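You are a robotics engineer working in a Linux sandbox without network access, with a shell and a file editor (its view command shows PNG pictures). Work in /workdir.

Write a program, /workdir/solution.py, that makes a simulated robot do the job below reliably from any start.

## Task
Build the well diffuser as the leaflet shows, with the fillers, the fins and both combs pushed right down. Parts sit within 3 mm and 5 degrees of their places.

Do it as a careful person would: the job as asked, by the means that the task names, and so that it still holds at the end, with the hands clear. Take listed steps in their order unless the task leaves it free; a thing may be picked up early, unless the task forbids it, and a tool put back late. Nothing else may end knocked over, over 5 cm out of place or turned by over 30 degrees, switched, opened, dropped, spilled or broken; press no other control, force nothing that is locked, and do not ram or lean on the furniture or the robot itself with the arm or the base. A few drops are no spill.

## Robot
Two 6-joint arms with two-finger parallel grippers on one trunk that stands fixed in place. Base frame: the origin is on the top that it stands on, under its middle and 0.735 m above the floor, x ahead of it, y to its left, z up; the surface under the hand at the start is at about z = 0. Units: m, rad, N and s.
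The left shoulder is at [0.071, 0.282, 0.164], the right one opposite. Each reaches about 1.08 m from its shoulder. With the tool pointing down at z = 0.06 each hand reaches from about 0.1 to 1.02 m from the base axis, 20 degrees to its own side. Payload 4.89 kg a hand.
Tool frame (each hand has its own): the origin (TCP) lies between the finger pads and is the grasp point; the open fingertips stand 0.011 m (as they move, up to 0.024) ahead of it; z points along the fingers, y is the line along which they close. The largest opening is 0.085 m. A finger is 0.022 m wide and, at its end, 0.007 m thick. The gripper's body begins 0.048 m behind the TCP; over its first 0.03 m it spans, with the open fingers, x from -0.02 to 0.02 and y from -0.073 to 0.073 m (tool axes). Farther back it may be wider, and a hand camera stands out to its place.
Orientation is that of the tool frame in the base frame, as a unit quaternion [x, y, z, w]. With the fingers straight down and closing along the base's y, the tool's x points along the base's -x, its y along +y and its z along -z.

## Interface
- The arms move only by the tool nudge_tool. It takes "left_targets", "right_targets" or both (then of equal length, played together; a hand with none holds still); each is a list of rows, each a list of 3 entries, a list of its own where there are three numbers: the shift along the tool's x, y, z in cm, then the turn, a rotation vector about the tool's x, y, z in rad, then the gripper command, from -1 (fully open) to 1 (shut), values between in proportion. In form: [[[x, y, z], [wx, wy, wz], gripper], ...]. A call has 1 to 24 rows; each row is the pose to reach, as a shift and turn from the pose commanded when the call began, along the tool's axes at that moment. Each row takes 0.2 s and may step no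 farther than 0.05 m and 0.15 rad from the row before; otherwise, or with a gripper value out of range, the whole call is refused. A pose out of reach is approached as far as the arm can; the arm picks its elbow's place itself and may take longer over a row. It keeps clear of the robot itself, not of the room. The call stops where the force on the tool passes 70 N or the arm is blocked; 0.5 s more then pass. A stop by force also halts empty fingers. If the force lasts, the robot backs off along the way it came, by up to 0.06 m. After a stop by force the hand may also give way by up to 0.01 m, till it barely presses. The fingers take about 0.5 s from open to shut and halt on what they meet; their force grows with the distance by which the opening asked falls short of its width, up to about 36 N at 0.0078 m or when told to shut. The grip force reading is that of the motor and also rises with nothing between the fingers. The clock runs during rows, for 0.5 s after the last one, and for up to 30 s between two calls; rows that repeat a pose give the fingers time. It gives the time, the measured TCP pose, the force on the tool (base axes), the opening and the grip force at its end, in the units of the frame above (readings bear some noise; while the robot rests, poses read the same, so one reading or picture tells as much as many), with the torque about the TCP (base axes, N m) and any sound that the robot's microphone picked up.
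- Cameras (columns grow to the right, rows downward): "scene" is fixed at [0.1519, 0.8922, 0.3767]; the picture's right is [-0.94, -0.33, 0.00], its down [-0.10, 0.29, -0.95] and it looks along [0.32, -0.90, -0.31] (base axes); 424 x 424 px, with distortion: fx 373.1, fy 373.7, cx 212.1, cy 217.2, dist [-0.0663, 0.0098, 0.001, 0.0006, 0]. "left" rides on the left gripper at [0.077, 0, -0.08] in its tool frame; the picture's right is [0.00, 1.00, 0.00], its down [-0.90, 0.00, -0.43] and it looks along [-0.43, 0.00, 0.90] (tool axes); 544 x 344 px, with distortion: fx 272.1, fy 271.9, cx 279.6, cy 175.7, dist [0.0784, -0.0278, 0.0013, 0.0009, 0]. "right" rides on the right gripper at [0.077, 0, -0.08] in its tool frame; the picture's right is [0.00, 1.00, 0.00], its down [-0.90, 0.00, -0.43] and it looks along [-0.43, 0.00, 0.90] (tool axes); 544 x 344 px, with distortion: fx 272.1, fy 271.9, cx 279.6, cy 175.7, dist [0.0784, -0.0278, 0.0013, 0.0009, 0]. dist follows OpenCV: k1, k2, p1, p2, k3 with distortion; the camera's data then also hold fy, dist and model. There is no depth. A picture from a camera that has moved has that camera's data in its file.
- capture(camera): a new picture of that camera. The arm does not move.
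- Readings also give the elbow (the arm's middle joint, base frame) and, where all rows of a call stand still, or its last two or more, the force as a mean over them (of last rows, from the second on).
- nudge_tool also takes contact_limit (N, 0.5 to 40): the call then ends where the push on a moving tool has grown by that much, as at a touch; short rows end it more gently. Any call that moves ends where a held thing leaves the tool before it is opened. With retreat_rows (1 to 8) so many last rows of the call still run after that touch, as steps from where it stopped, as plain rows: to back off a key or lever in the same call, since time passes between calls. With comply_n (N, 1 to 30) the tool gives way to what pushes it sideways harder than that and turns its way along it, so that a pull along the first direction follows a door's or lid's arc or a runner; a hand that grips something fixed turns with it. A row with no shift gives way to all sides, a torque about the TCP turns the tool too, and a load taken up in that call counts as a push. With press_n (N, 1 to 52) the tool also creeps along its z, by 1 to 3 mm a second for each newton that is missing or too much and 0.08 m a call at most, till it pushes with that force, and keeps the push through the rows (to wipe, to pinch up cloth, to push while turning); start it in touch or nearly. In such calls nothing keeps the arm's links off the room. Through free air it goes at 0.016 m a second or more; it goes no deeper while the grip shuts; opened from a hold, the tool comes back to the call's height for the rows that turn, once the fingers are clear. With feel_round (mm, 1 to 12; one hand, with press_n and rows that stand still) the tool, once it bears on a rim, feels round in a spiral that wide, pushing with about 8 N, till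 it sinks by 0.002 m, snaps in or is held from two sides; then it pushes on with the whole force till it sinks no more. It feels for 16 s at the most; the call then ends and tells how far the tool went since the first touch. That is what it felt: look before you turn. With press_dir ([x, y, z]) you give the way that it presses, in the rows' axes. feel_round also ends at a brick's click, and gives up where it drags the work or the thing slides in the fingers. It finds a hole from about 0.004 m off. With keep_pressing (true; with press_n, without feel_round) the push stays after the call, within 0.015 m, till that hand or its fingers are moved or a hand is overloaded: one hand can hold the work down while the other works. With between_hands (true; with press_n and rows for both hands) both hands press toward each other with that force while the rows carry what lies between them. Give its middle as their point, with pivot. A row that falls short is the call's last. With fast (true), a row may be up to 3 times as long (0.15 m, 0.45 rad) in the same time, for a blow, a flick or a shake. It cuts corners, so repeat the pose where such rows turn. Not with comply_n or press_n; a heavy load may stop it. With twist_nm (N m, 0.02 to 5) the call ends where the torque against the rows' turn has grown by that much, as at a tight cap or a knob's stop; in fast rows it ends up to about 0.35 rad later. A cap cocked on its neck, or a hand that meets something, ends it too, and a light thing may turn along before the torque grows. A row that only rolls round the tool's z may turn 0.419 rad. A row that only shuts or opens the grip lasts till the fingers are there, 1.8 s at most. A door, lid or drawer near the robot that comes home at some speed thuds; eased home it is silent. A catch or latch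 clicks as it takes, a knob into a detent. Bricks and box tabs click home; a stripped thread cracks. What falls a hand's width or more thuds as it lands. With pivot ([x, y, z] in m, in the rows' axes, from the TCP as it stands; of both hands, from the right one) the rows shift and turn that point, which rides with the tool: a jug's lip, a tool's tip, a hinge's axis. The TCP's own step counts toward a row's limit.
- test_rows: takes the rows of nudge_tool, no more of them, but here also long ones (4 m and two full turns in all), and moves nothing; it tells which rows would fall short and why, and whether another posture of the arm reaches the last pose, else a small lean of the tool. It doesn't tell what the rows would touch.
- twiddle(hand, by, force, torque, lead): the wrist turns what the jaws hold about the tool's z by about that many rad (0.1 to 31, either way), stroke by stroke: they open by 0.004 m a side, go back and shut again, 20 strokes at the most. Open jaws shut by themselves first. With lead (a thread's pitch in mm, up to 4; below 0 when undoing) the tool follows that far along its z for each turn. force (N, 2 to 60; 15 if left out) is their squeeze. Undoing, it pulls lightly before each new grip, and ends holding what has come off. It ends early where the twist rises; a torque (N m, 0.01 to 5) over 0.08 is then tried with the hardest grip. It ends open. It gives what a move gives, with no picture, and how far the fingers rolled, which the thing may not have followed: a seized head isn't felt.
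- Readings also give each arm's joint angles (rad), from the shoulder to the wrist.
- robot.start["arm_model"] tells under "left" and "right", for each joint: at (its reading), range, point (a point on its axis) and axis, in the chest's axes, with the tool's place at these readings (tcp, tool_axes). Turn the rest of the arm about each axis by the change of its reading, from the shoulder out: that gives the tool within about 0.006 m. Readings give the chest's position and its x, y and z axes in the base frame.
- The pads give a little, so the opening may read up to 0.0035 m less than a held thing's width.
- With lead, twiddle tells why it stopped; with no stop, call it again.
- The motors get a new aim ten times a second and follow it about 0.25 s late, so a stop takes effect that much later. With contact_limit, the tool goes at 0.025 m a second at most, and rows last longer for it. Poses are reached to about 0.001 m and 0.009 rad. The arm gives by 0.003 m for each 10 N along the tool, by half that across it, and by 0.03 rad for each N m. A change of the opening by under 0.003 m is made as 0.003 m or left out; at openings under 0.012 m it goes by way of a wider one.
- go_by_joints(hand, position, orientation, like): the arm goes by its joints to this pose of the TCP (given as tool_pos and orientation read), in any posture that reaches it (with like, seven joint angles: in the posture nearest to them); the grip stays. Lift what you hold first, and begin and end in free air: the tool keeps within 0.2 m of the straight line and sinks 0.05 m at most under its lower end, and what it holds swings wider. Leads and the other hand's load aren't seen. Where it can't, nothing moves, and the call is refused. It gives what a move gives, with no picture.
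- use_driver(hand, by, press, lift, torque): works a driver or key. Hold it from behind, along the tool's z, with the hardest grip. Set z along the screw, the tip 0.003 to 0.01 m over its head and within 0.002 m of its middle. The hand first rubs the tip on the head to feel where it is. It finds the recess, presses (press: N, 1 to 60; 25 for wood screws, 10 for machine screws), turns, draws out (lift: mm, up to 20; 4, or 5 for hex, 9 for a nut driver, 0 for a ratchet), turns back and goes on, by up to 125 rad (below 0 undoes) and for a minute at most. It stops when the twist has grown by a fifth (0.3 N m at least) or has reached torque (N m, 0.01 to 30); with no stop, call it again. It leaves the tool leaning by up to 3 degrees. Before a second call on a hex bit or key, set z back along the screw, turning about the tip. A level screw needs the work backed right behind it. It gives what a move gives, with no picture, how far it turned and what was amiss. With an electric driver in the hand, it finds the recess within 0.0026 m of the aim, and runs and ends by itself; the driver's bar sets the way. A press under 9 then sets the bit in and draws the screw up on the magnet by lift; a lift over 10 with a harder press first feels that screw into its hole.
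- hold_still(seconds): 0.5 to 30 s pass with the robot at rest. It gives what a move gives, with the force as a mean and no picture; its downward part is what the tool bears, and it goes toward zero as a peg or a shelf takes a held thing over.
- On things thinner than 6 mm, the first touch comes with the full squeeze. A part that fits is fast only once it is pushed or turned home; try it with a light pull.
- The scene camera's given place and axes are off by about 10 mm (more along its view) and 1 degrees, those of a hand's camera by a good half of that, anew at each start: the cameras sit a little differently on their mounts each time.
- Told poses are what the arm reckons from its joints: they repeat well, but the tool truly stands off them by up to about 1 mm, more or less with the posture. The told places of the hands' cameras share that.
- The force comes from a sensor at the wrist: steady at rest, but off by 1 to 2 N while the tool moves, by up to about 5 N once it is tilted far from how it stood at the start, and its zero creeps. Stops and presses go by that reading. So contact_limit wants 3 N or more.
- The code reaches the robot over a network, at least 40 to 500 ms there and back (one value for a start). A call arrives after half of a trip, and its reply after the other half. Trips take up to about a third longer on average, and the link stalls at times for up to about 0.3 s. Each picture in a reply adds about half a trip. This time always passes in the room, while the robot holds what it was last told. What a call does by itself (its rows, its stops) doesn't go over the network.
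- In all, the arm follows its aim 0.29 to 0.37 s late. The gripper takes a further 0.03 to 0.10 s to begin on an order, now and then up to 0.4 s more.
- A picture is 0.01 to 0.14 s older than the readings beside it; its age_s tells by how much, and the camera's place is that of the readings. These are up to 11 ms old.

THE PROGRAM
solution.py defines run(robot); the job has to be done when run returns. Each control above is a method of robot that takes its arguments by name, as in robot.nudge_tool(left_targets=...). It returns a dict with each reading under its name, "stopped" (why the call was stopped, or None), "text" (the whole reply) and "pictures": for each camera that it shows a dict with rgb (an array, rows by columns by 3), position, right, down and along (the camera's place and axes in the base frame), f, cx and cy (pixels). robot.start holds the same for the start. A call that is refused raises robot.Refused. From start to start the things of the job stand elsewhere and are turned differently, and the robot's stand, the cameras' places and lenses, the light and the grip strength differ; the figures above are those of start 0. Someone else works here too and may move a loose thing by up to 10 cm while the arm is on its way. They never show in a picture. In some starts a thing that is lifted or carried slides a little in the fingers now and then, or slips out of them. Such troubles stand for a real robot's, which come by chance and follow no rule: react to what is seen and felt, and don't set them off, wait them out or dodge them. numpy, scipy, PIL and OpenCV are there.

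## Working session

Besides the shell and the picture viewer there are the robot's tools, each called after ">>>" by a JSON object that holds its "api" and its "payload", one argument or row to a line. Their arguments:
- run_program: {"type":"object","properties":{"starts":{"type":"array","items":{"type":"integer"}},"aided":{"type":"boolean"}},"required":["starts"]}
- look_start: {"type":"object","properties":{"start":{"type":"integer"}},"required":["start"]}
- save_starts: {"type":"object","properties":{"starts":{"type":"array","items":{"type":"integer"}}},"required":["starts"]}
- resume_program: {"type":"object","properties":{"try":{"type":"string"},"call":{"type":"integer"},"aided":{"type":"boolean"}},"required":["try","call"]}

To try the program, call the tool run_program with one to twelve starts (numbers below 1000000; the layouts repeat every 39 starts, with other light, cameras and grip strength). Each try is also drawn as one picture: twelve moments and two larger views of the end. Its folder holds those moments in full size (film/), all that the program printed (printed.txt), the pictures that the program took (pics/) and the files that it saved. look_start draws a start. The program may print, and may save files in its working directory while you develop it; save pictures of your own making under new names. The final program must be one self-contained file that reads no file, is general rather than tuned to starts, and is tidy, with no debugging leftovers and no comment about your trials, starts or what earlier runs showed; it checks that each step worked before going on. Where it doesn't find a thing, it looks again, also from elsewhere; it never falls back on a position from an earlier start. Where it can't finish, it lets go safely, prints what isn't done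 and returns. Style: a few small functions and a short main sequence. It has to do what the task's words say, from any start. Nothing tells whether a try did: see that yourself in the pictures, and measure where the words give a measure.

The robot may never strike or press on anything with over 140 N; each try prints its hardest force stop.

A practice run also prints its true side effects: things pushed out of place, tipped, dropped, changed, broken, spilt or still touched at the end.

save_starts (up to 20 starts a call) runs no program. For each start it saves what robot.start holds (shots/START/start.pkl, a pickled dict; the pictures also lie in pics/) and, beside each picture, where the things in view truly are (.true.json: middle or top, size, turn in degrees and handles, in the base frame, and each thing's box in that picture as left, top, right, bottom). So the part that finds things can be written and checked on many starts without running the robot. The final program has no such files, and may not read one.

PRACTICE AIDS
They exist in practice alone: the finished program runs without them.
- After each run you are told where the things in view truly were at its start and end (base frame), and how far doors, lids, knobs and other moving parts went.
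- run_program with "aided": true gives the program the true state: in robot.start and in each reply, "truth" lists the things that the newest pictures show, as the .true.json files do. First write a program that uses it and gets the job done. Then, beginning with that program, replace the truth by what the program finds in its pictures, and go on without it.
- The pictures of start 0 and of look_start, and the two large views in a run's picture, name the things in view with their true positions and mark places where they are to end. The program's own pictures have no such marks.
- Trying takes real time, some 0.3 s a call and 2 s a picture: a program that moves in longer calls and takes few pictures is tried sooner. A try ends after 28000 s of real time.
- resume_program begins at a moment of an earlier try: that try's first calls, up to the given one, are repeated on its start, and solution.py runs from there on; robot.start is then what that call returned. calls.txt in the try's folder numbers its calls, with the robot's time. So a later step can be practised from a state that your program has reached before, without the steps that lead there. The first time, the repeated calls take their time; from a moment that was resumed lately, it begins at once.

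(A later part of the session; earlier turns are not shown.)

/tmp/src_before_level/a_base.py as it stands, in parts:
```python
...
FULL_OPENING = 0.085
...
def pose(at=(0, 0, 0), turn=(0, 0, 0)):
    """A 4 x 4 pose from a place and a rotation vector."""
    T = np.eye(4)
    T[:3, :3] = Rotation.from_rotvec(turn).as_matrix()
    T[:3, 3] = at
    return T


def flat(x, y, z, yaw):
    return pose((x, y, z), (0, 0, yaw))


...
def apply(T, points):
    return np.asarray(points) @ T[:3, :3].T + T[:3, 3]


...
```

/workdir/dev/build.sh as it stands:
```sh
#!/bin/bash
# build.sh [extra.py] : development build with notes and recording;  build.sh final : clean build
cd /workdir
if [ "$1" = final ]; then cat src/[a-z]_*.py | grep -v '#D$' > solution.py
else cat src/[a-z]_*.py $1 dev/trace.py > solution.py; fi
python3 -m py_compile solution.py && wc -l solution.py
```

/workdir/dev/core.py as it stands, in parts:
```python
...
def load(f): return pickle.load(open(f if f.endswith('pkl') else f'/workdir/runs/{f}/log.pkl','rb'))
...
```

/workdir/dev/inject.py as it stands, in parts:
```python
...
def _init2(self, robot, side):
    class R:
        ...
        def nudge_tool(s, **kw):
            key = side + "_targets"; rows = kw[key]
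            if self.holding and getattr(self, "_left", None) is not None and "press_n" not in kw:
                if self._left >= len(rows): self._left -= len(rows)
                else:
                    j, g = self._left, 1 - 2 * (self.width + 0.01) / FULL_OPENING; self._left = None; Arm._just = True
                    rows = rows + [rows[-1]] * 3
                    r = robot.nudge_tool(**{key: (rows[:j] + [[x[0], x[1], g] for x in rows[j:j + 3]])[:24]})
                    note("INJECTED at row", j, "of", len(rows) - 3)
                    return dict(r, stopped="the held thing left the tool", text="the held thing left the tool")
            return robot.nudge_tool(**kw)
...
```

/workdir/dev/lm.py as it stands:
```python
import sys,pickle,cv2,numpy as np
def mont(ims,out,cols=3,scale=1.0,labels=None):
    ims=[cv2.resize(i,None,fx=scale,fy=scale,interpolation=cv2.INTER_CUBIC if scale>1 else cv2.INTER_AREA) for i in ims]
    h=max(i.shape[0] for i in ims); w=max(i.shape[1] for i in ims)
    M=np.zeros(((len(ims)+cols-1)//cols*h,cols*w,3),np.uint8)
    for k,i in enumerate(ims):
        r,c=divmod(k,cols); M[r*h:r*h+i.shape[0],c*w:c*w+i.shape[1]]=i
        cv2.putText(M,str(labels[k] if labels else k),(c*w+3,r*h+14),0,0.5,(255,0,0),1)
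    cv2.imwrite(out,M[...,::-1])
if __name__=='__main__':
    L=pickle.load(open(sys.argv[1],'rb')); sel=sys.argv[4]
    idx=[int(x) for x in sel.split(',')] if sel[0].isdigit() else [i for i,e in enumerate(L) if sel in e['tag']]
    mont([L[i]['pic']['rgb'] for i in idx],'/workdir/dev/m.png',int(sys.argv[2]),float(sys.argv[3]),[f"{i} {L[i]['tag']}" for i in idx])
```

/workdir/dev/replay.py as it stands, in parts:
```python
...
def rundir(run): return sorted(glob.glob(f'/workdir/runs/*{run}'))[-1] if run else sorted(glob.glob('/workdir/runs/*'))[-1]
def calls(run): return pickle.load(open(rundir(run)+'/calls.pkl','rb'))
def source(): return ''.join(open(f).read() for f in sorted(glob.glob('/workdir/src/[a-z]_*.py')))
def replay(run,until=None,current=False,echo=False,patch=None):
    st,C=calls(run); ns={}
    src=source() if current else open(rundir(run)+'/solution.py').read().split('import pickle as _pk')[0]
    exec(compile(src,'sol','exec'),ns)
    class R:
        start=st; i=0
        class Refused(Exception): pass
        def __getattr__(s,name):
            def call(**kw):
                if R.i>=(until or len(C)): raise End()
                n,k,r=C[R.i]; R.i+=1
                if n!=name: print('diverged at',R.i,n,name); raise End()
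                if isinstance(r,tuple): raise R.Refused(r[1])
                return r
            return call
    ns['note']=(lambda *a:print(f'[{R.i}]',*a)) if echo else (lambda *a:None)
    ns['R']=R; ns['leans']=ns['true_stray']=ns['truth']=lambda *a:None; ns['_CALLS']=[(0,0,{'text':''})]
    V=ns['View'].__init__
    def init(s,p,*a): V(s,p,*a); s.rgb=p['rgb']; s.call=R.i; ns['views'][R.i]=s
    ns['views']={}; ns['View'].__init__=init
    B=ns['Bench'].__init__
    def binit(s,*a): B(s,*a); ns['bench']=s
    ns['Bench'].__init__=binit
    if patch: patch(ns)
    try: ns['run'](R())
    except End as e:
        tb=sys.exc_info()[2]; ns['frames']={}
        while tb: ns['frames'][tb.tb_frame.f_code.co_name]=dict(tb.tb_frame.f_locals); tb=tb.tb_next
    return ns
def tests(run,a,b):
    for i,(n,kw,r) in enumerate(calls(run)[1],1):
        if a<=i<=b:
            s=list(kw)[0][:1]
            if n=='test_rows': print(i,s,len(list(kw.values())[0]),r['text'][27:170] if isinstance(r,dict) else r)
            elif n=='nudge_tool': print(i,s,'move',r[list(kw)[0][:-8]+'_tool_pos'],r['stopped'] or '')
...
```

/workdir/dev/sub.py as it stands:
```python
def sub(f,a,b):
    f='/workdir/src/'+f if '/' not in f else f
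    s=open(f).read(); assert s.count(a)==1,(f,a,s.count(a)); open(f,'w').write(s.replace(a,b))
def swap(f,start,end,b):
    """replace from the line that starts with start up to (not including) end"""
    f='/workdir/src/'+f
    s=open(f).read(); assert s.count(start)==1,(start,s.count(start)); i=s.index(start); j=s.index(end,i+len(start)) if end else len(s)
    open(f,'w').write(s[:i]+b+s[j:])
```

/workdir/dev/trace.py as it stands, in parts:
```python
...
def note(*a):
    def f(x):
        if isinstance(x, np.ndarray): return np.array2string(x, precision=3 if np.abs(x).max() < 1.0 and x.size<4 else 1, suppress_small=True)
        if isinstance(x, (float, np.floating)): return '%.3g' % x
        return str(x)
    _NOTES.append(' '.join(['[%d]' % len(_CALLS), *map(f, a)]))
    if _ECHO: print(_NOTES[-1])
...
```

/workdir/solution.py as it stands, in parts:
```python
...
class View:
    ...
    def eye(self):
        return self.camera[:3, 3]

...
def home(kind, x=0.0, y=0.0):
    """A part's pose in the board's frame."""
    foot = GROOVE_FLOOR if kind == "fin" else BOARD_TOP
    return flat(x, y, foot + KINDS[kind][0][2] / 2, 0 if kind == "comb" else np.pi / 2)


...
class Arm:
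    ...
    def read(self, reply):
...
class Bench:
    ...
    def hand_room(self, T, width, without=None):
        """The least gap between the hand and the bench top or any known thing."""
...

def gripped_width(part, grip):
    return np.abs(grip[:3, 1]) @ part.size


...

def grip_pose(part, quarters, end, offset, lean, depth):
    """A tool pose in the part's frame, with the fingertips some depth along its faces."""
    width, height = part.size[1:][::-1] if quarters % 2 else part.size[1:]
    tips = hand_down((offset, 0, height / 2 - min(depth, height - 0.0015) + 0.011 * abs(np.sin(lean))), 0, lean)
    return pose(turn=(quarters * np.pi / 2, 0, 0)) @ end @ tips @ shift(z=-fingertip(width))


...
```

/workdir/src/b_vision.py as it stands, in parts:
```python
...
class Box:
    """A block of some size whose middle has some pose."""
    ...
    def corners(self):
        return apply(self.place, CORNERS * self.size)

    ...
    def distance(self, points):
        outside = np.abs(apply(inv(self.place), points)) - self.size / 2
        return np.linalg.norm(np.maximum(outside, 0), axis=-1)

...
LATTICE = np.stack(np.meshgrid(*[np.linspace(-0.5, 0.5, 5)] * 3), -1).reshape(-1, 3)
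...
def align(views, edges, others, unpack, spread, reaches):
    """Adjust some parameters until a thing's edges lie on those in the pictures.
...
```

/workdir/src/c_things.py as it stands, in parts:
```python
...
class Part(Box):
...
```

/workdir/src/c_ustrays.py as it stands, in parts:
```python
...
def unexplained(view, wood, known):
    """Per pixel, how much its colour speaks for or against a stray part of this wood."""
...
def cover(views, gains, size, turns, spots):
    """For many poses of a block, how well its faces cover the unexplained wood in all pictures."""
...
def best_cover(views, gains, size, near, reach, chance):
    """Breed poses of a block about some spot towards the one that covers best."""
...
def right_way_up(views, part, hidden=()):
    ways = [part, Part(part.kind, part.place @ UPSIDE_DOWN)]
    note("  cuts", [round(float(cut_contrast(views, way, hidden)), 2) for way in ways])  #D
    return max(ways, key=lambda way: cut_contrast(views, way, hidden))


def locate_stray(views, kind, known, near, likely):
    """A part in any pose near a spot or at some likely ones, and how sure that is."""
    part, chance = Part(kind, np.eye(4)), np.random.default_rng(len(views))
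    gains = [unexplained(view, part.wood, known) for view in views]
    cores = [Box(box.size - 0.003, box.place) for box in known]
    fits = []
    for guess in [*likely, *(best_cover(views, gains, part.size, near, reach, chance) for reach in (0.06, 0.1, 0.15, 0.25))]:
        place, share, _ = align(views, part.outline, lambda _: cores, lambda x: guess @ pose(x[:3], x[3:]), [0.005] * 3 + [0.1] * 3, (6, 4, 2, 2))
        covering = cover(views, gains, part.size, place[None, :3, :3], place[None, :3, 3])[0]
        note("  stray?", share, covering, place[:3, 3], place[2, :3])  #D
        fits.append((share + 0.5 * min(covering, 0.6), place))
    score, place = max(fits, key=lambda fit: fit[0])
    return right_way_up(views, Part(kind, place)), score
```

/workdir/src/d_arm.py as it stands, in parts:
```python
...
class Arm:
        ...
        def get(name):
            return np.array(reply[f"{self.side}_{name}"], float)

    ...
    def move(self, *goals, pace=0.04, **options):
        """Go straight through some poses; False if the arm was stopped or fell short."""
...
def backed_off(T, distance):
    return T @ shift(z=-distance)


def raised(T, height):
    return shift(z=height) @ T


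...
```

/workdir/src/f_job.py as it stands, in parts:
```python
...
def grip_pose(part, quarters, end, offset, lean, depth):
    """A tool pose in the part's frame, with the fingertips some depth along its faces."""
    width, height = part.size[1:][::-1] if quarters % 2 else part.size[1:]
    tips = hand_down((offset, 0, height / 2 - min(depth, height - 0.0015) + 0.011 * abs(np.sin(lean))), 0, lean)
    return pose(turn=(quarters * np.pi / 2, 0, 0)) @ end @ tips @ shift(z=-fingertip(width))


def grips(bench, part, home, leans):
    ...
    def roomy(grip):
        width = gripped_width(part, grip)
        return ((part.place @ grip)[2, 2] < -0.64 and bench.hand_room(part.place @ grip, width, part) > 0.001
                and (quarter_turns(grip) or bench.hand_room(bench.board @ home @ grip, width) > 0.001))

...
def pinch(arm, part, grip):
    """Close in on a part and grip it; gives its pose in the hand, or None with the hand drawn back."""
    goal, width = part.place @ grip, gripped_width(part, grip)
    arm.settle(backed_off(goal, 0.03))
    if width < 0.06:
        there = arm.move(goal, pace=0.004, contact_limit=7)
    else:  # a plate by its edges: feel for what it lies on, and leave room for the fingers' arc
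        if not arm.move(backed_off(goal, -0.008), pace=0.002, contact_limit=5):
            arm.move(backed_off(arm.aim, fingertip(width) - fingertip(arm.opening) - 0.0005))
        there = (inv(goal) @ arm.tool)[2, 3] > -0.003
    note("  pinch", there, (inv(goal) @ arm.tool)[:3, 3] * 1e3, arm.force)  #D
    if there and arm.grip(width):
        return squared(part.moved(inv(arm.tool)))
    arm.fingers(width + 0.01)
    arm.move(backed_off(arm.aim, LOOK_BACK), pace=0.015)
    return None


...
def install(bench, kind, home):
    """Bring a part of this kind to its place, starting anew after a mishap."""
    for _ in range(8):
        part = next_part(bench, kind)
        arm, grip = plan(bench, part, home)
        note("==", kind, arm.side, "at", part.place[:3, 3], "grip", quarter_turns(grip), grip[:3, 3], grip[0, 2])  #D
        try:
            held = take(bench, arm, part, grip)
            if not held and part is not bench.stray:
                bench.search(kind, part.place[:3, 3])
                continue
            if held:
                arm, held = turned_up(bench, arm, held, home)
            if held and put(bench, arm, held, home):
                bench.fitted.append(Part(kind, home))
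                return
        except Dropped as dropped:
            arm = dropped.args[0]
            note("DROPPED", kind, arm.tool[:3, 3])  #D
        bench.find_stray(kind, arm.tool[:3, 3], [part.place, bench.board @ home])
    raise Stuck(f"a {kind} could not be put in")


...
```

```bash
cd /workdir/dev; cat > t23.py <<'E'
from replay import *
import sys
run=sys.argv[1]
def patch(ns):
    p=ns['plan']
    def plan(bench,part,home): ns['last']=(part,home); return p(bench,part,home)
    ns['plan']=plan
    ns['install']=[v for k,v in ns.items() if k=='install'][0]
src=open(rundir(run)+'/solution.py').read()
ns=replay(run,current=False,patch=patch); b=ns['bench']; part,home=ns['last']; print(part.kind,part.place)
for q in (0,1,-1,2):
  for off in (0,-0.034):
    for d in (0.02,0.0135,0.0105):
        g=ns['grip_pose'](part,q,np.eye(4),off,0,d); w=ns['gripped_width'](part,g)
        if (part.place@g)[2,2]<-0.6: print(q,off,d,'w %.3f'%w,'room %.1f'%(b.hand_room(part.place@g,w,part)*1e3),'home %.1f'%(b.hand_room(b.board@home@g,w)*1e3))
C=calls(run)[1]; tests(run,len(C)-6,len(C))
E
sed -i "s/.split('import pickle as _pk')\[0\]/.split('import pickle as _pk')[0].split('# practice only')[0]/" replay.py
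python3 t23.py 031_start7;  python3 t23.py 031_start0; tail -38 ../runs/031_start9/notes.txt | cut -c1-130
```

```text
diverged at 165 test_rows nudge_tool
high filler [[ 0.99 -0.14 -0.    0.36]
 [ 0.14  0.99  0.   -0.23]
 [-0.   -0.    1.    0.02]
 [ 0.    0.    0.    1.  ]]
0 0 0.02 w 0.029 room 28.0 home 0.0
0 0 0.0135 w 0.029 room 34.5 home 0.0
0 0 0.0105 w 0.029 room 37.5 home 1.5
0 -0.034 0.02 w 0.029 room 28.0 home 0.0
0 -0.034 0.0135 w 0.029 room 34.5 home 0.0
0 -0.034 0.0105 w 0.029 room 37.5 home 1.5
186 r 8 
187 r move [0.3186, -0.0265, 0.2102] 
188 r move [0.3344, -0.0347, 0.2099] 
190 r 8 
191 r move [0.3616, -0.5175, 0.377] 
192 r move [0.3117, -0.8275, 0.4206] 
Not finished: the low filler cannot be carried to the board
low filler [[-0.99 -0.11  0.    0.17]
 [ 0.11 -0.99 -0.   -0.19]
 [ 0.   -0.    1.    0.01]
 [ 0.    0.    0.    1.  ]]
0 0 0.02 w 0.029 room 4.0 home 4.0
0 0 0.0135 w 0.029 room 10.5 home 10.5
0 0 0.0105 w 0.029 room 13.5 home 13.5
0 -0.034 0.02 w 0.029 room 4.0 home 4.0
0 -0.034 0.0135 w 0.029 room 10.5 home 10.5
0 -0.034 0.0105 w 0.029 room 13.5 home 13.5
684 l 8 
685 l move [0.2864, 0.0953, 0.2091] 
686 l move [0.2728, 0.0839, 0.2092] 
688 l 8 
689 l move [0.3185, 0.7924, 0.4146] 
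690 l move [0.3113, 0.8276, 0.4177] 
[152] board 0.986 outline 7 [-0.436  0.051] -0.22
[152] true in hand [-1.2  0.2  0.1] tilt 0
[152] held 0.841 change [-1.1  0.1 -0.7] 8.11
[153] INJECTED at row 1 of 2
[153] DROPPED low filler [0.326 0.1   0.069]
[182] board 0.995 outline 3 [-0.138 -0.202] -1.36
[182]   stray? 0.0565 -0.401 [ 0.182 -0.191 -0.014] [ 0.845 -0.052  0.532]
[182]   stray? 0.357 -0.341 [0.328 0.101 0.029] [-0.    -0.017  1.   ]
[182]   stray? 0.274 -0.00877 [ 0.345 -0.06   0.081] [0.549 0.751 0.366]
[182]   stray? 0.314 0.123 [ 0.346 -0.093  0.038] [0.338 0.709 0.619]
[182]   stray? 0.369 0.147 [ 0.343 -0.098  0.045] [ 0.453  0.585 -0.673]
[182]   stray? 0.776 0.195 [ 0.34  -0.114  0.024] [0.01  0.863 0.505]
[182]   cuts [0.4, 0.4]
[182] stray 0.873 [ 0.34  -0.114  0.024] [0.01  0.863 0.505]
[182] true stray off [-0.4 11.8  6.4] tilt 0 mine 60 [0.018, 0.042]
[197] TEXT heard: thud
[197] TEXT stopped in row 14 (right hand): the held thing left the tool; the commanded pose is now the measured one
[197] move ended stopped in row 14 (right hand): the held thing left the tool; the commanded pose is now the measured one [-0.  0.
[210] board 0.733 outline 1 [0.465 0.281] 0.991
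[210]   stray? 0 -0.884 [ 0.185 -0.193  0.012] [ 0. -0.  1.]
[210]   stray? 0.381 -0.152 [0.323 0.103 0.027] [0.029 0.125 0.992]
[210]   stray? 0.304 0.105 [ 0.355 -0.099  0.023] [-0.083  0.554 -0.829]
[210]   stray? 0.327 0.102 [ 0.354 -0.1    0.023] [0.025 0.604 0.797]
[210]   stray? 0.332 0.101 [ 0.355 -0.101  0.023] [-0.041  0.633 -0.773]
[210]   stray? 0.289 0.104 [ 0.355 -0.099  0.023] [-0.026  0.579 -0.815]
[210]   cuts [0.17, 0.4]
[210] stray 0.383 [ 0.355 -0.101  0.023] [-0.041 -0.633  0.773]
[210] true stray off [-14.6  -2.4   6.5] tilt 0 mine 39 [0.018, 0.042]
[235] board 0.995 outline 3 [-0.103 -0.135] -0.359
[235]   stray? 0 -0.74 [ 0.185 -0.193  0.012] [ 0. -0.  1.]
[235]   stray? 0.461 -0.158 [0.325 0.095 0.035] [ 0.038 -0.32   0.947]
[235]   stray? 0.658 0.0849 [ 0.34  -0.104  0.03 ] [0.006 0.978 0.211]
[235]   stray? 0.82 0.0854 [ 0.34  -0.103  0.029] [ 0.     0.005 -1.   ]
[235]   stray? 0.924 0.3 [ 0.225 -0.029  0.011] [-0.001 -0.012  1.   ]
[235]   stray? 0.53 0.325 [ 0.223 -0.029  0.014] [-0.001  0.935 -0.355]
[235]   cuts [0.4, 6.2]
[235] stray 1.07 [ 0.225 -0.029  0.011] [-0.001  0.012 -1.   ]
[235] true stray off [0.263 0.596 0.56 ] tilt 180 mine 179 [0.0, 0.024]
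```

```bash
cd /workdir/dev; python3 - <<'E'
from sub import *
sub('/workdir/dev/replay.py',"def calls(run): return pickle.load(open(rundir(run)+'/calls.pkl','rb'))","""def calls(run):
    st,C=pickle.load(open(rundir(run)+'/calls.pkl','rb'))
    for l in open(rundir(run)+'/notes.txt'):
        if 'INJECTED' in l: r=C[int(l[1:l.index(']')])-1][2]; r['stopped']=r['text']='the held thing left the tool'
    return st,C""")
sub('/workdir/dev/inject.py','''                    note("INJECTED''','''                    self.opening = (1 - g) / 2 * FULL_OPENING
                    note("INJECTED''')
E
python3 t23.py 031_start7;  python3 t23.py 031_start0
```

```text
Not finished: the high filler is out of reach
high filler [[-1.    0.09 -0.    0.29]
 [-0.09 -0.99  0.05 -0.01]
 [ 0.    0.05  1.    0.06]
 [ 0.    0.    0.    1.  ]]
0 0 0.02 w 0.029 room 3.7 home 0.0
0 0 0.0135 w 0.029 room 10.2 home 0.0
0 0 0.0105 w 0.029 room 13.2 home 0.0
0 -0.034 0.02 w 0.029 room 3.6 home 0.0
0 -0.034 0.0135 w 0.029 room 10.1 home 0.0
0 -0.034 0.0105 w 0.029 room 13.1 home 0.0
186 r 8 
187 r move [0.3186, -0.0265, 0.2102] 
188 r move [0.3344, -0.0347, 0.2099] 
190 r 8 
191 r move [0.3616, -0.5175, 0.377] 
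192 r move [0.3117, -0.8275, 0.4206] 
Not finished: the fin is out of reach
fin [[ 0.91 -0.01 -0.41  0.31]
 [-0.41 -0.02 -0.91  0.15]
 [ 0.    1.   -0.03  0.  ]
 [ 0.    0.    0.    1.  ]]
-1 0 0.02 w 0.074 room -0.4 home -30.0
-1 0 0.0135 w 0.074 room -0.4 home -30.0
-1 0 0.0105 w 0.074 room -0.4 home -30.0
-1 -0.034 0.02 w 0.074 room -0.5 home -30.0
-1 -0.034 0.0135 w 0.074 room -0.5 home -30.0
-1 -0.034 0.0105 w 0.074 room -0.5 home -30.0
684 l 8 
685 l move [0.2864, 0.0953, 0.2091] 
686 l move [0.2728, 0.0839, 0.2092] 
688 l 8 
689 l move [0.3185, 0.7924, 0.4146] 
690 l move [0.3113, 0.8276, 0.4177] 
```

```bash
cd /workdir/dev; cat > e1.py <<'E'
from sub import *
f='c_ustrays.py'
swap(f,'def locate_stray',None,'''def laid_flat(part):
    """A part that lies about flat on the bench top, set quite flat."""
    axis = np.abs(part.place[2, :3]).argmax()
    if np.abs(part.corners()[:, 2] - part.size[axis] / 2).max() > part.size[axis] / 2 + 0.004:
        return part
    up = part.place[:3, axis] * np.sign(part.place[2, axis])
    place = pose(turn=np.cross(up, (0, 0, 1))) @ part.place
    place[:3, 3] = *part.place[:2, 3], part.size[axis] / 2
    return Part(part.kind, place)


def locate_stray(views, kind, known, near, likely):
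    """A part in any pose near a spot or at some likely ones, and how sure that is."""
    def fit(guess):
        place, share, _ = align(views, part.outline, lambda _: cores, lambda x: guess @ pose(x[:3], x[3:]), [0.005] * 3 + [0.1] * 3, (6, 4, 2, 2))
        covering = cover(views, gains, part.size, place[None, :3, :3], place[None, :3, 3])[0]
        clash = sum(np.mean(box.distance(apply(place, LATTICE * part.size * 0.8)) == 0) for box in known if isinstance(box, Part))
        note("  stray?", share, covering, clash, place[:3, 3], place[2, :3])  #D
        return share + 0.5 * min(covering, 0.6) - 2 * clash, place

    part, chance = Part(kind, np.eye(4)), np.random.default_rng(len(views))
    gains = [unexplained(view, part.wood, known) for view in views]
    cores = [Box(box.size - 0.003, box.place) for box in known]
    guesses = [*likely, *(best_cover(views, gains, part.size, near, reach, chance) for reach in (0.06, 0.1, 0.15, 0.25))]
    best = max(map(fit, guesses), key=lambda found: found[0])
    if not part.thin:
        best = max(best, *(fit(best[1] @ pose(turn=(k * np.pi / 4, 0, 0))) for k in (1, 2, 3)), key=lambda found: found[0])
    return right_way_up(views, laid_flat(Part(kind, best[1]))), best[0]
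''')
f='f_job.py'
sub(f,"bench.hand_room(bench.board @ home @ grip, width) > 0.001","bench.hand_room(bench.board @ home @ grip, width, part) > 0.001")
sub(f,"min(depth, height - 0.0015)","min(depth, height - 0.0025)")
sub(f,"backed_off(goal, -0.008), pace=0.002","backed_off(goal, -0.009), pace=0.002")
sub(f,'''            note("DROPPED", kind, arm.tool[:3, 3])  #D
''','''            note("DROPPED", kind, arm.tool[:3, 3])  #D
            arm.move(raised(arm.aim, 0.05))
''')
E
python3 e1.py; sed -i 's/_ODDS = .*/_ODDS = {0.029: 0.15, 0.004: 0.6, 0.006: 0.9}/' inject.py; ./build.sh /workdir/dev/inject.py
cat > d.sh <<'E'
#!/bin/bash
# d.sh run : the story of the drops in a run
grep -E 'INJECTED|DROPPED|stray|==.*grip -?[12]|cuts|move ended|TEXT|drag' /workdir/runs/$1/notes.txt | grep -v 'stray?' | cut -c1-130
E
chmod +x d.sh
```

```text
1544 solution.py
```

>>> {"api": "run_program", "payload": {
  "starts": [7,9,0,3],
  "aided": true
}}

```text
start 7: the program ran to its end; ended at 462 s after 310 calls; force stops 0; side effects: none; picture: runs/032_start7/film.png
truly, at the start (base frame, m): grooved backboard middle [0.291, -0.005, 0.016], turned 94.0 degrees; low well filler middle [0.134, -0.13, 0.012], turned -73.0 degrees; low well filler middle [0.226, -0.256, 0.012], turned -105.0 degrees; middling well filler middle [0.257, -0.333, 0.018], turned 91.0 degrees; middling well filler middle [0.475, -0.303, 0.018], turned 176.0 degrees; high well filler middle [0.365, -0.231, 0.024], turned -82.0 degrees; plywood fin middle [0.3, 0.429, 0.045], turned -6.0 degrees; plywood fin middle [0.297, 0.401, 0.045], turned -6.0 degrees; plywood fin middle [0.295, 0.374, 0.045], turned -6.0 degrees; plywood fin middle [0.292, 0.346, 0.045], turned -6.0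 degrees; plywood fin middle [0.289, 0.318, 0.045], turned -6.0 degrees; plywood fin middle [0.287, 0.29, 0.045], turned -6.0 degrees; plywood fin middle [0.284, 0.262, 0.045], turned -6.0 degrees; plywood fin middle [0.281, 0.234, 0.045], turned -6.0 degrees; walnut comb middle [0.368, -0.425, 0.04], turned -21.0 degrees; walnut comb middle [0.355, -0.458, 0.04], turned -21.0 degrees
truly, at the end (base frame, m): grooved backboard middle [0.291, -0.005, 0.016], turned 94.0 degrees; low well filler middle [0.283, 0.097, 0.03], turned -86.0 degrees; low well filler middle [0.299, -0.107, 0.03], turned -86.0 degrees; middling well filler middle [0.293, -0.039, 0.036], turned -86.0 degrees; middling well filler middle [0.288, 0.028, 0.036], turned 94.0 degrees; high well filler middle [0.29, -0.005, 0.042], turned -86.0 degrees; plywood fin middle [0.3, 0.429, 0.045], turned -6.0 degrees; plywood fin middle [0.297, 0.401, 0.045], turned -6.0 degrees; plywood fin middle [0.295, 0.374, 0.045], turned -6.0 degrees; plywood fin middle [0.292, 0.346, 0.045], turned -6.0 degrees; plywood fin middle [0.289, 0.318, 0.045], turned -6.0 degrees; plywood fin middle [0.287, 0.29, 0.045], turned -6.0 degrees; plywood fin middle [0.284, 0.262, 0.045], turned -6.0 degrees; plywood fin middle [0.313, -0.155, 0.015], turned 4.0 degrees; walnut comb middle [0.368, -0.425, 0.04], turned -21.0 degrees; walnut comb middle [0.355, -0.458, 0.04], turned -21.0 degrees
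Not finished: the fin is out of reach

start 9: the program ran to its end; ended at 686 s after 457 calls; force stops 0; side effects: none; picture: runs/032_start9/film.png
truly, at the start (base frame, m): grooved backboard middle [0.333, -0.001, 0.016], turned -86.0 degrees; middling well filler middle [0.21, -0.321, 0.018], turned -85.0 degrees; middling well filler middle [0.355, -0.21, 0.018], turned -101.0 degrees; high well filler middle [0.397, -0.285, 0.024], turned -80.0 degrees; plywood fin middle [0.389, 0.403, 0.045], turned 19.0 degrees; plywood fin middle [0.398, 0.377, 0.045], turned 19.0 degrees; plywood fin middle [0.408, 0.351, 0.045], turned 19.0 degrees; plywood fin middle [0.417, 0.324, 0.045], turned 19.0 degrees; plywood fin middle [0.426, 0.298, 0.045], turned 19.0 degrees; plywood fin middle [0.436, 0.271, 0.045], turned 19.0 degrees; plywood fin middle [0.445, 0.245, 0.045], turned 19.0 degrees; plywood fin middle [0.454, 0.219, 0.045], turned 19.0 degrees; walnut comb middle [0.304, -0.419, 0.04], turned 25.0 degrees; walnut comb middle [0.319, -0.452, 0.04], turned 25.0 degrees; leaflet middle [0.598, -0.096, 0.133], turned -96.0 degrees; slotted fin holder middle [0.422, 0.311, 0.013], turned -71.0 degrees
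truly, at the end (base frame, m): grooved backboard middle [0.333, -0.004, 0.016], turned -86.0 degrees; low well filler middle [0.34, -0.106, 0.03], turned -86.0 degrees; low well filler middle [0.326, 0.097, 0.03], turned -86.0 degrees; middling well filler middle [0.34, 0.011, 0.04], turned 94.0 degrees; middling well filler middle [0.336, -0.038, 0.036], turned -86.0 degrees; high well filler middle [0.397, -0.285, 0.024], turned -80.0 degrees; plywood fin middle [0.389, 0.403, 0.045], turned 19.0 degrees; plywood fin middle [0.398, 0.377, 0.045], turned 19.0 degrees; plywood fin middle [0.408, 0.351, 0.045], turned 19.0 degrees; plywood fin middle [0.417, 0.324, 0.045], turned 19.0 degrees; plywood fin middle [0.426, 0.298, 0.045], turned 19.0 degrees; plywood fin middle [0.436, 0.271, 0.045], turned 19.0 degrees; plywood fin middle [0.445, 0.245, 0.045], turned 19.0 degrees; plywood fin middle [0.454, 0.219, 0.045], turned 19.0 degrees; walnut comb middle [0.304, -0.419, 0.04], turned 25.0 degrees; walnut comb middle [0.319, -0.452, 0.04], turned 25.0 degrees
Not finished: a middling filler could not be put in

start 0: the program ran to its end; ended at 727 s after 424 calls; force stops 0; side effects: none; picture: runs/032_start0/film.png
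truly, at the start (base frame, m): grooved backboard middle [0.314, -0.067, 0.016], turned -178.0 degrees; low well filler middle [0.164, -0.188, 0.012], turned -96.0 degrees; low well filler middle [0.228, -0.257, 0.012], turned -88.0 degrees; middling well filler middle [0.218, -0.32, 0.018], turned -100.0 degrees; middling well filler middle [0.405, -0.218, 0.018], turned -109.0 degrees; high well filler middle [0.393, -0.31, 0.024], turned -109.0 degrees; plywood fin middle [0.34, 0.425, 0.045], turned 13.0 degrees; plywood fin middle [0.347, 0.397, 0.045], turned 13.0 degrees; plywood fin middle [0.353, 0.37, 0.045], turned 13.0 degrees; plywood fin middle [0.359, 0.343, 0.045], turned 13.0 degrees; plywood fin middle [0.366, 0.316, 0.045], turned 13.0 degrees; plywood fin middle [0.372, 0.288, 0.045], turned 13.0 degrees; plywood fin middle [0.379, 0.261, 0.045], turned 13.0 degrees; plywood fin middle [0.385, 0.234, 0.045], turned 13.0 degrees; walnut comb middle [0.378, -0.399, 0.04], turned 10.0 degrees; walnut comb middle [0.384, -0.435, 0.04], turned 10.0 degrees
truly, at the end (base frame, m): grooved backboard middle [0.314, -0.068, 0.016], turned -177.0 degrees; low well filler middle [0.416, -0.063, 0.03], turned 3.0 degrees; plywood fin middle [0.34, 0.425, 0.045], turned 13.0 degrees; plywood fin middle [0.347, 0.397, 0.045], turned 13.0 degrees; plywood fin middle [0.353, 0.37, 0.045], turned 13.0 degrees; plywood fin middle [0.359, 0.343, 0.045], turned 13.0 degrees; plywood fin middle [0.366, 0.316, 0.045], turned 13.0 degrees; plywood fin middle [0.372, 0.288, 0.045], turned 13.0 degrees; plywood fin middle [0.378, 0.263, 0.045], turned 13.0 degrees; plywood fin middle [0.382, 0.248, 0.056], turned 13.0 degrees; walnut comb middle [0.378, -0.399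, 0.04], turned 10.0 degrees; walnut comb middle [0.384, -0.435, 0.04], turned 10.0 degrees; one-inch tile block middle [0.348, 0.796, 0.013], turned -104.0 degrees; two-inch tile block middle [0.335, 0.713, 0.025], turned -97.0 degrees; three-inch tile block middle [0.413, 0.706, 0.038], turned -96.0 degrees; maple sample middle [0.289, -0.794, 0.008], turned -102.0 degrees
Not finished: the fin is out of reach

start 3: the program ran to its end; ended at 556 s after 288 calls; force stops 0; side effects: well floor4 is still touched; well floor5 is still touched; picture: runs/032_start3/film.png
truly, at the start (base frame, m): grooved backboard middle [0.188, 0.1, 0.016], turned -94.0 degrees; low well filler middle [0.202, -0.091, 0.012], turned -90.0 degrees; low well filler middle [0.175, -0.158, 0.012], turned -89.0 degrees; middling well filler middle [0.176, -0.212, 0.018], turned -95.0 degrees; middling well filler middle [0.344, -0.061, 0.018], turned 67.0 degrees; high well filler middle [0.395, -0.215, 0.024], turned 76.0 degrees; plywood fin middle [0.252, 0.533, 0.045], turned 11.0 degrees; plywood fin middle [0.258, 0.505, 0.045], turned 11.0 degrees; plywood fin middle [0.263, 0.478, 0.045], turned 11.0 degrees; plywood fin middle [0.268, 0.45, 0.045], turned 11.0 degrees; plywood fin middle [0.274, 0.423, 0.045], turned 11.0 degrees; plywood fin middle [0.279, 0.395, 0.045], turned 11.0 degrees; plywood fin middle [0.284, 0.368, 0.045], turned 11.0 degrees; plywood fin middle [0.29, 0.34, 0.045], turned 11.0 degrees; walnut comb middle [0.353, -0.328, 0.04], turned -30.0 degrees; walnut comb middle [0.335, -0.359, 0.04], turned -30.0 degrees
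truly, at the end (base frame, m): grooved backboard middle [0.184, 0.097, 0.016], turned -94.0 degrees; low well filler middle [0.177, -0.005, 0.03], turned -94.0 degrees; low well filler middle [0.193, 0.199, 0.03], turned -95.0 degrees; middling well filler middle [0.187, 0.131, 0.036], turned -94.0 degrees; middling well filler middle [0.182, 0.063, 0.036], turned 86.0 degrees; high well filler middle [0.184, 0.097, 0.049], turned 86.0 degrees; plywood fin middle [0.252, 0.533, 0.045], turned 11.0 degrees; plywood fin middle [0.258, 0.505, 0.045], turned 11.0 degrees; plywood fin middle [0.263, 0.478, 0.045], turned 11.0 degrees; plywood fin middle [0.268, 0.45, 0.045], turned 11.0 degrees; plywood fin middle [0.274, 0.423, 0.045], turned 11.0 degrees; plywood fin middle [0.279, 0.395, 0.045], turned 11.0 degrees; plywood fin middle [0.284, 0.368, 0.045], turned 11.0 degrees; plywood fin middle [0.29, 0.34, 0.045], turned 11.0 degrees; slotted fin holder middle [0.271, 0.436, 0.013], turned -79.0 degrees; leaflet middle [0.453, -0.945, 0.133], turned -97.0 degrees
Not finished: a high filler does not go in
```

```bash
cd /workdir; for s in 7 9 0; do echo "--- $s"; dev/d.sh 032_start$s | tail -22; done; echo; tail -42 runs/032_start3/notes.txt | cut -c1-130
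```

```text
--- 7
[130] TEXT stopped in row 5 (right hand): the held thing left the tool; the commanded pose is now the measured one
[130] DROPPED middling filler [ 0.319 -0.283  0.144]
[156]   cuts [0.4, 0.07]
[156] stray 1.12 [ 0.316 -0.332  0.018] [0. 0. 1.]
[156] true stray off [0.182 0.904 0.   ] tilt 0 mine 0 [0.0, 0.036]
[168] TEXT stopped in row 7 (right hand): the held thing left the tool; the commanded pose is now the measured one
[168] DROPPED middling filler [ 0.314 -0.201  0.143]
[194]   cuts [0.4, 0.05]
[194] stray 1.17 [ 0.309 -0.272  0.018] [0. 0. 1.]
[194] true stray off [0.117 0.716 0.   ] tilt 0 mine 0 [0.0, 0.036]
[278] INJECTED at row 0 of 12
[278] DROPPED fin [ 0.284 -0.116  0.153]
[307]   cuts [0.05, 1.24]
[307] stray 0.948 [ 0.311 -0.154  0.002] [ 0. -1. -0.]
[307] true stray off [ 1.7 -1.2 13. ] tilt 111 mine 90 [-0.001, 0.03]
--- 9
[289] stray 1.19 [0.34  0.014 0.04 ] [ 0.001  0.814 -0.581]
[289] true stray off [ 0.006  0.697 -0.247] tilt 126 mine 126 [0.018, 0.062]
[290] == middling filler left at [0.34  0.014 0.04 ] grip -1 [0.034 0.023 0.   ] -1.22e-16
[322]   cuts [0.4, 0.4]
[322] stray 1.23 [0.34  0.014 0.04 ] [ 0.001  0.812 -0.583]
[322] true stray off [-0.147  0.499 -0.149] tilt 127 mine 126 [0.018, 0.062]
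[323] == middling filler left at [0.34  0.014 0.04 ] grip -1 [0.034 0.023 0.   ] -1.22e-16
[355]   cuts [0.4, 0.4]
[355] stray 1.19 [0.34  0.012 0.04 ] [ 0.002  0.812 -0.583]
[355] true stray off [-0.2    0.52  -0.223] tilt 127 mine 126 [0.018, 0.062]
[356] == middling filler left at [0.34  0.012 0.04 ] grip -1 [0.034 0.023 0.   ] -1.22e-16
[388]   cuts [0.4, 0.4]
[388] stray 1.22 [0.34  0.012 0.04 ] [ 0.003  0.812 -0.584]
[388] true stray off [-0.207  0.955 -0.098] tilt 127 mine 126 [0.018, 0.062]
[389] == middling filler left at [0.34  0.012 0.04 ] grip -1 [0.034 0.023 0.   ] -1.22e-16
[422]   cuts [0.4, 0.4]
[422] stray 1.22 [0.34  0.012 0.04 ] [ 0.003  0.814 -0.581]
[422] true stray off [-0.223  0.449 -0.116] tilt 127 mine 126 [0.018, 0.062]
[423] == middling filler left at [0.34  0.012 0.04 ] grip -1 [0.034 0.023 0.   ] -1.22e-16
[457]   cuts [0.4, 0.4]
[457] stray 1.2 [0.34  0.011 0.04 ] [ 0.003  0.812 -0.584]
[457] true stray off [-0.493  0.331  0.08 ] tilt 127 mine 126 [0.018, 0.062]
--- 0
[89] == low filler right at [ 0.144 -0.095  0.025] grip 1 [-0.034 -0.022  0.   ] 1.22e-16
[101]   cuts [0.4, 0.11]
[162] INJECTED at row 2 of 3
[162] DROPPED middling filler [ 0.405 -0.218  0.064]
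[188]   cuts [0.4, 0.06]
[188] stray 1.21 [ 0.405 -0.218  0.018] [ 0. -0.  1.]
[188] true stray off [-1.4 -0.2  0. ] tilt 0 mine 0 [0.0, 0.036]
[265] INJECTED at row 16 of 19
[265] DROPPED high filler [ 0.315 -0.059  0.126]
[291]   cuts [0.4, 0.14]
[291] stray 0.749 [ 0.258 -0.157  0.041] [0.233 0.704 0.671]
[291] true stray off [ 1.2 -3.3  0.6] tilt 130 mine 48 [0.0, 0.084]
[316]   cuts [0.4, 2.85]
[316] stray 1.15 [ 0.26  -0.16   0.041] [ 0.331 -0.698 -0.635]
[316] true stray off [-0.922 -0.038  0.554] tilt 130 mine 129 [0.0, 0.084]
[325] == high filler right at [ 0.26  -0.16   0.041] grip 2 [-0.028 -0.    -0.029] -0.247
[356]   cuts [0.4, 0.06]
[395] INJECTED at row 3 of 20
[395] DROPPED fin [0.34  0.176 0.196]
[421]   cuts [2.35, 0.04]
[421] stray 0.65 [0.383 0.249 0.056] [ 0.008 -0.467  0.884]
[421] true stray off [-0.563 -0.748 -0.248] tilt 25 mine 28 [0.021, 0.09]

[217] INJECTED at row 0 of 3
[217] DROPPED high filler [0.188 0.097 0.098]
[246] board 0.802 outline 3 [ 0.732 -0.476] -4.72
[246]   stray? 0 -0.13 0 [ 0.394 -0.216  0.024] [-0. -0.  1.]
[246]   stray? 0.436 0.531 0 [0.19  0.099 0.048] [ 0.037 -0.004  0.999]
[246]   stray? 0.387 0.64 0 [0.196 0.1   0.044] [ 0.102 -0.194  0.976]
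[246]   stray? 0.381 0.64 0 [0.196 0.099 0.044] [-0.112  0.194  0.974]
[246]   stray? 0.376 0.64 0 [0.196 0.099 0.047] [-0.1    0.182  0.978]
[246]   stray? 0.385 0.64 0 [0.196 0.1   0.044] [-0.097  0.194  0.976]
[246]   stray? 0.255 0.499 0.088 [0.19  0.099 0.045] [0.    0.762 0.648]
[246]   stray? 0.542 0.534 0.2 [0.189 0.097 0.04 ] [-0.001  0.999  0.032]
[246]   stray? 0.343 0.529 0.08 [0.191 0.1   0.048] [ 0.003  0.733 -0.681]
[246]   cuts [0.4, 0.09]
[246] stray 0.702 [0.19  0.099 0.048] [ 0.037 -0.004  0.999]
[246] true stray off [ 4.9 -0.2  7.5] tilt 0 mine 2 [0.032, 0.08]
[248] == high filler left at [0.19  0.099 0.048] grip 0 [ 0.    -0.     0.037] -1.22e-16
[253]   pinch True [ 0.43   0.038 -0.405] [-0.2 -0.2  0.3]
[254] gripped 0.0283
[258] board 0.961 outline 1 [ 0.578 -0.738] -0.213
[258] true in hand [-5.3 -0.1  8.3] tilt 2
[258] held 0.806 change [-7.  -0.2  5.9] 38.4
[261]   lowered True off [ 0.3 -0.2  5.4] [0.  0.  1.2]
[263]   push 6.4 -> [3.1 0.5 0.8] [-1.2 -0.5  0.1]
[263]   felt False off [ 0.1 -2.2  5.1] [3.1 0.5 0.8]
[265] board 0.97 outline 3 [-2.   1.2] -8.32
[265] true in hand [ 2.3 -0.4  2. ] tilt 1
[265] held 0.881 change [ 0.019  0.058 -0.173] -4.87
[270]   lowered True off [0.4 0.1 4.9] [ 0.  -0.2  1.7]
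[272]   push 5 -> [4.1 1.2 3.2] [-0.1  0.   0. ]
[272]   felt False off [-0.5 -0.   4.6] [4.1 1.2 3.2]
[274] board 0.97 outline 1 [0.1 2.3] 5.24
[274] true in hand [ 1.9 -0.1  1.9] tilt 1
[274] held 0.866 change [ 0.069 -0.007  0.069] -4.69
[278]   lowered True off [ 0.1 -0.1  5. ] [0.1 0.  1.1]
[280]   push 9.7 -> [ 1.3 -2.2  0.8] [0.1 0.  0.1]
[280]   felt False off [ 0.3 -1.4  4.8] [ 1.3 -2.2  0.8]
[282] board 0.964 outline 2 [-0.275  0.696] 6.36
[282] true in hand [1.6 0.4 2.3] tilt 1
[282] held 0.896 change [0.088 0.013 0.128] 1.42
[286]   lowered True off [-0.1  0.1  4.6] [-0.1 -0.4  1. ]
[288]   push 9.6 -> [2.3 2.  1. ] [0.2 0.  0.2]
[288]   felt False off [ 0.9 -1.3  5.1] [2.3 2.  1. ]
```

```bash
cd /workdir/dev; cat > t24.py <<'E'
from replay import *
import sys
ims=[];lab=[]
for run in sys.argv[1:]:
    C=calls(run)[1]; idx=[i for i in range(len(C)) if C[i][0]=='capture']
    for i in (idx[-6],idx[-4],idx[-2]): ims.append(list(C[i][2]['pictures'].values())[0]['rgb']); lab.append(f'{run} {i+1}')
mont(ims,'m.png',3,1,lab)
E
python3 t24.py 032_start7 032_start9 032_start0 032_start3
```

```text
(no output)
```

View /workdir/dev/m.png

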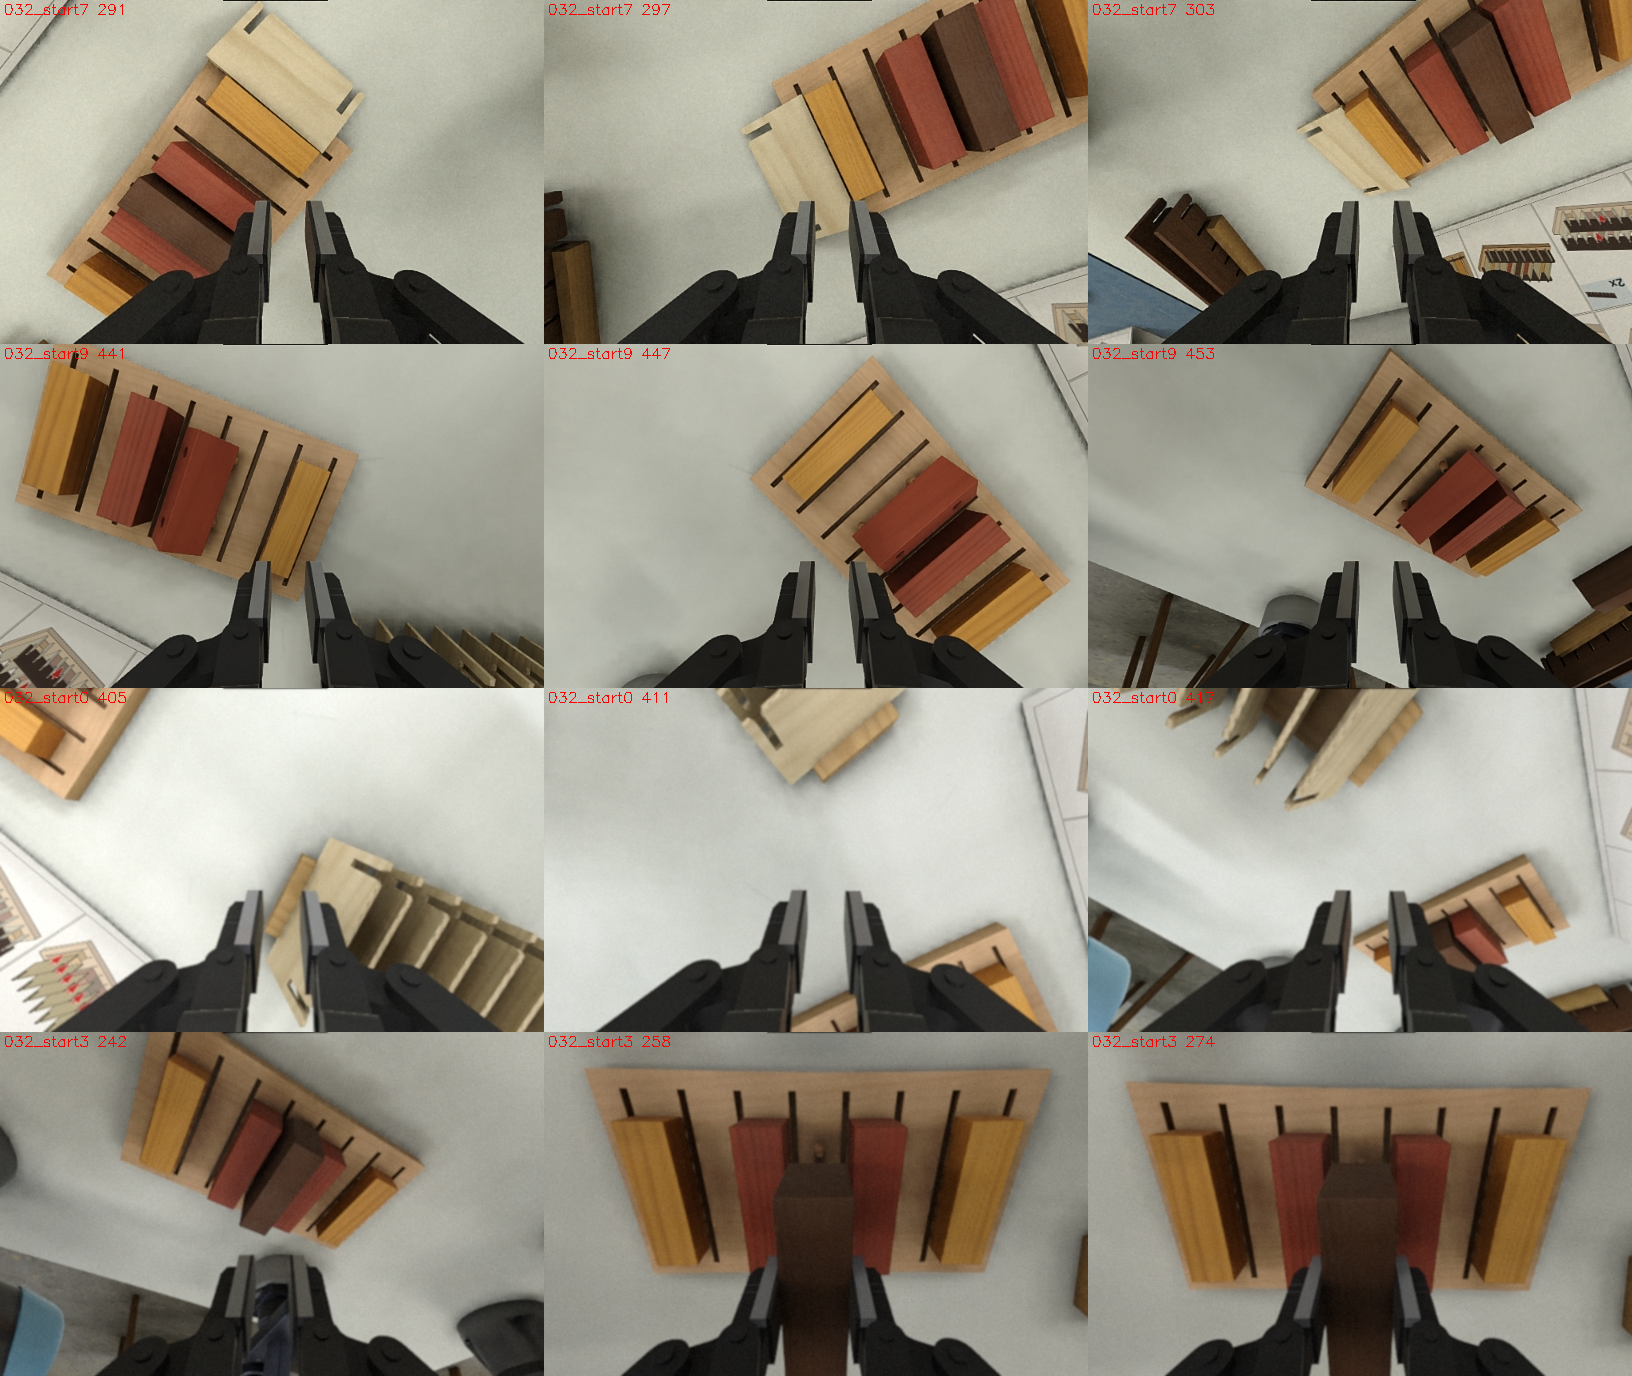

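```bash
cd /workdir; grep -E '^\[307\]' runs/032_start7/notes.txt | cut -c1-120; grep -E 'pinch|gripped' runs/032_start9/notes.txt | tail -8;  grep -E '^\[421\]' runs/032_start0/notes.txt | cut -c1-120; cd dev; cat > st.py <<'E'
"""collect the stray searches of runs into st.pkl"""
from replay import *
import sys
D=pickle.load(open('st.pkl','rb')) if os.path.exists('st.pkl') else {}
for run in sys.argv[1:]:
    C=calls(run)[1]
    def patch(ns):
        f=ns['locate_stray']
        def g(views,kind,known,near,likely):
            n=ns['R'].i
            T={tuple(t['centre']):t for v in views for t in C[v.call-1][2].get('truth',[]) if kind in t['name'].replace(' well','')}
            T=[t for t in T.values() if not any(getattr(b,'kind','')==kind and np.linalg.norm(b.place[:3,3]-t['centre'])<0.006 for b in known)]
            D[run,n]=dict(views=[(list(C[v.call-1][2]['pictures'].values())[0],v.mount) for v in views],kind=kind,known=[(getattr(b,'kind',None),b.size,b.place) for b in known],near=near,likely=likely,true=T)
            return f(views,kind,known,near,likely)
        ns['locate_stray']=g
    replay(run,patch=patch)
pickle.dump(D,open('st.pkl','wb')); print(len(D))
E
(python3 st.py 032_start7 032_start9 032_start0 032_start3 031_start0 031_start7 | tail -1)
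```

```text
[307] board 0.784 outline 46 [0.3 1.6] 5.45
[307]   stray? 0.725 0.000111 0.224 [0.283 0.258 0.031] [-0.01   0.114  0.993]
[307]   stray? 0.293 0.0643 0 [ 0.3   -0.125  0.048] [0.028 0.044 0.999]
[307]   stray? 0.648 0.775 0 [ 0.311 -0.154  0.003] [0.005 0.998 0.062]
[307]   stray? 0.644 0.776 0 [ 0.311 -0.154  0.003] [0.004 0.997 0.073]
[307]   stray? 0.635 0.775 0 [ 0.311 -0.154  0.003] [0.01  0.998 0.068]
[307]   stray? 0.641 0.775 0 [ 0.311 -0.154  0.003] [0.007 0.998 0.065]
[307]   cuts [0.05, 1.24]
[307] stray 0.948 [ 0.311 -0.154  0.002] [ 0. -1. -0.]
[307] true stray off [ 1.7 -1.2 13. ] tilt 111 mine 90 [-0.001, 0.03]
[220]   pinch True [ 0.351 -0.138  0.166] [ 0.3  1.1 -0.2]
[221] gripped 0.0285
[262]   pinch False [-0.4  1.4 -0.5] [-0.1  1.5  0.3]
[295]   pinch False [ 0.5 -0.5 -2.4] [-0.9  0.4  0.6]
[328]   pinch False [ 0.2  0.1 -2.1] [-0.3  0.2 -0.2]
[361]   pinch False [-0.4 -0.8 -3.1] [-0.9  0.4  0.5]
[395]   pinch False [ 0.3  0.3 -2.5] [-1.   0.3 -0.2]
[430]   pinch False [ 0.  -0.3 -2.8] [-1.2  0.  -0.9]
[421] board 0.868 outline 1 [-0.477 -0.798] -2.01
[421]   stray? 0.219 0.0322 0 [0.386 0.235 0.053] [-0.014 -0.037  0.999]
[421]   stray? 0.42 -0.0434 0 [ 0.176 -0.103 -0.019] [-0.002 -0.004  1.   ]
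[421]   stray? 0.426 0.121 0.168 [0.383 0.248 0.053] [ 0.031 -0.462  0.886]
[421]   stray? 0.594 0.118 0.008 [0.383 0.249 0.056] [ 0.008 -0.467  0.884]
[421]   stray? 0.369 0.115 0.128 [0.381 0.248 0.053] [ 0.061 -0.469  0.881]
[421]   stray? 0.591 0.119 0 [0.383 0.249 0.056] [ 0.008 -0.467  0.884]
[421]   cuts [2.35, 0.04]
[421] stray 0.65 [0.383 0.249 0.056] [ 0.008 -0.467  0.884]
[421] true stray off [-0.563 -0.748 -0.248] tilt 25 mine 28 [0.021, 0.09]
30
```

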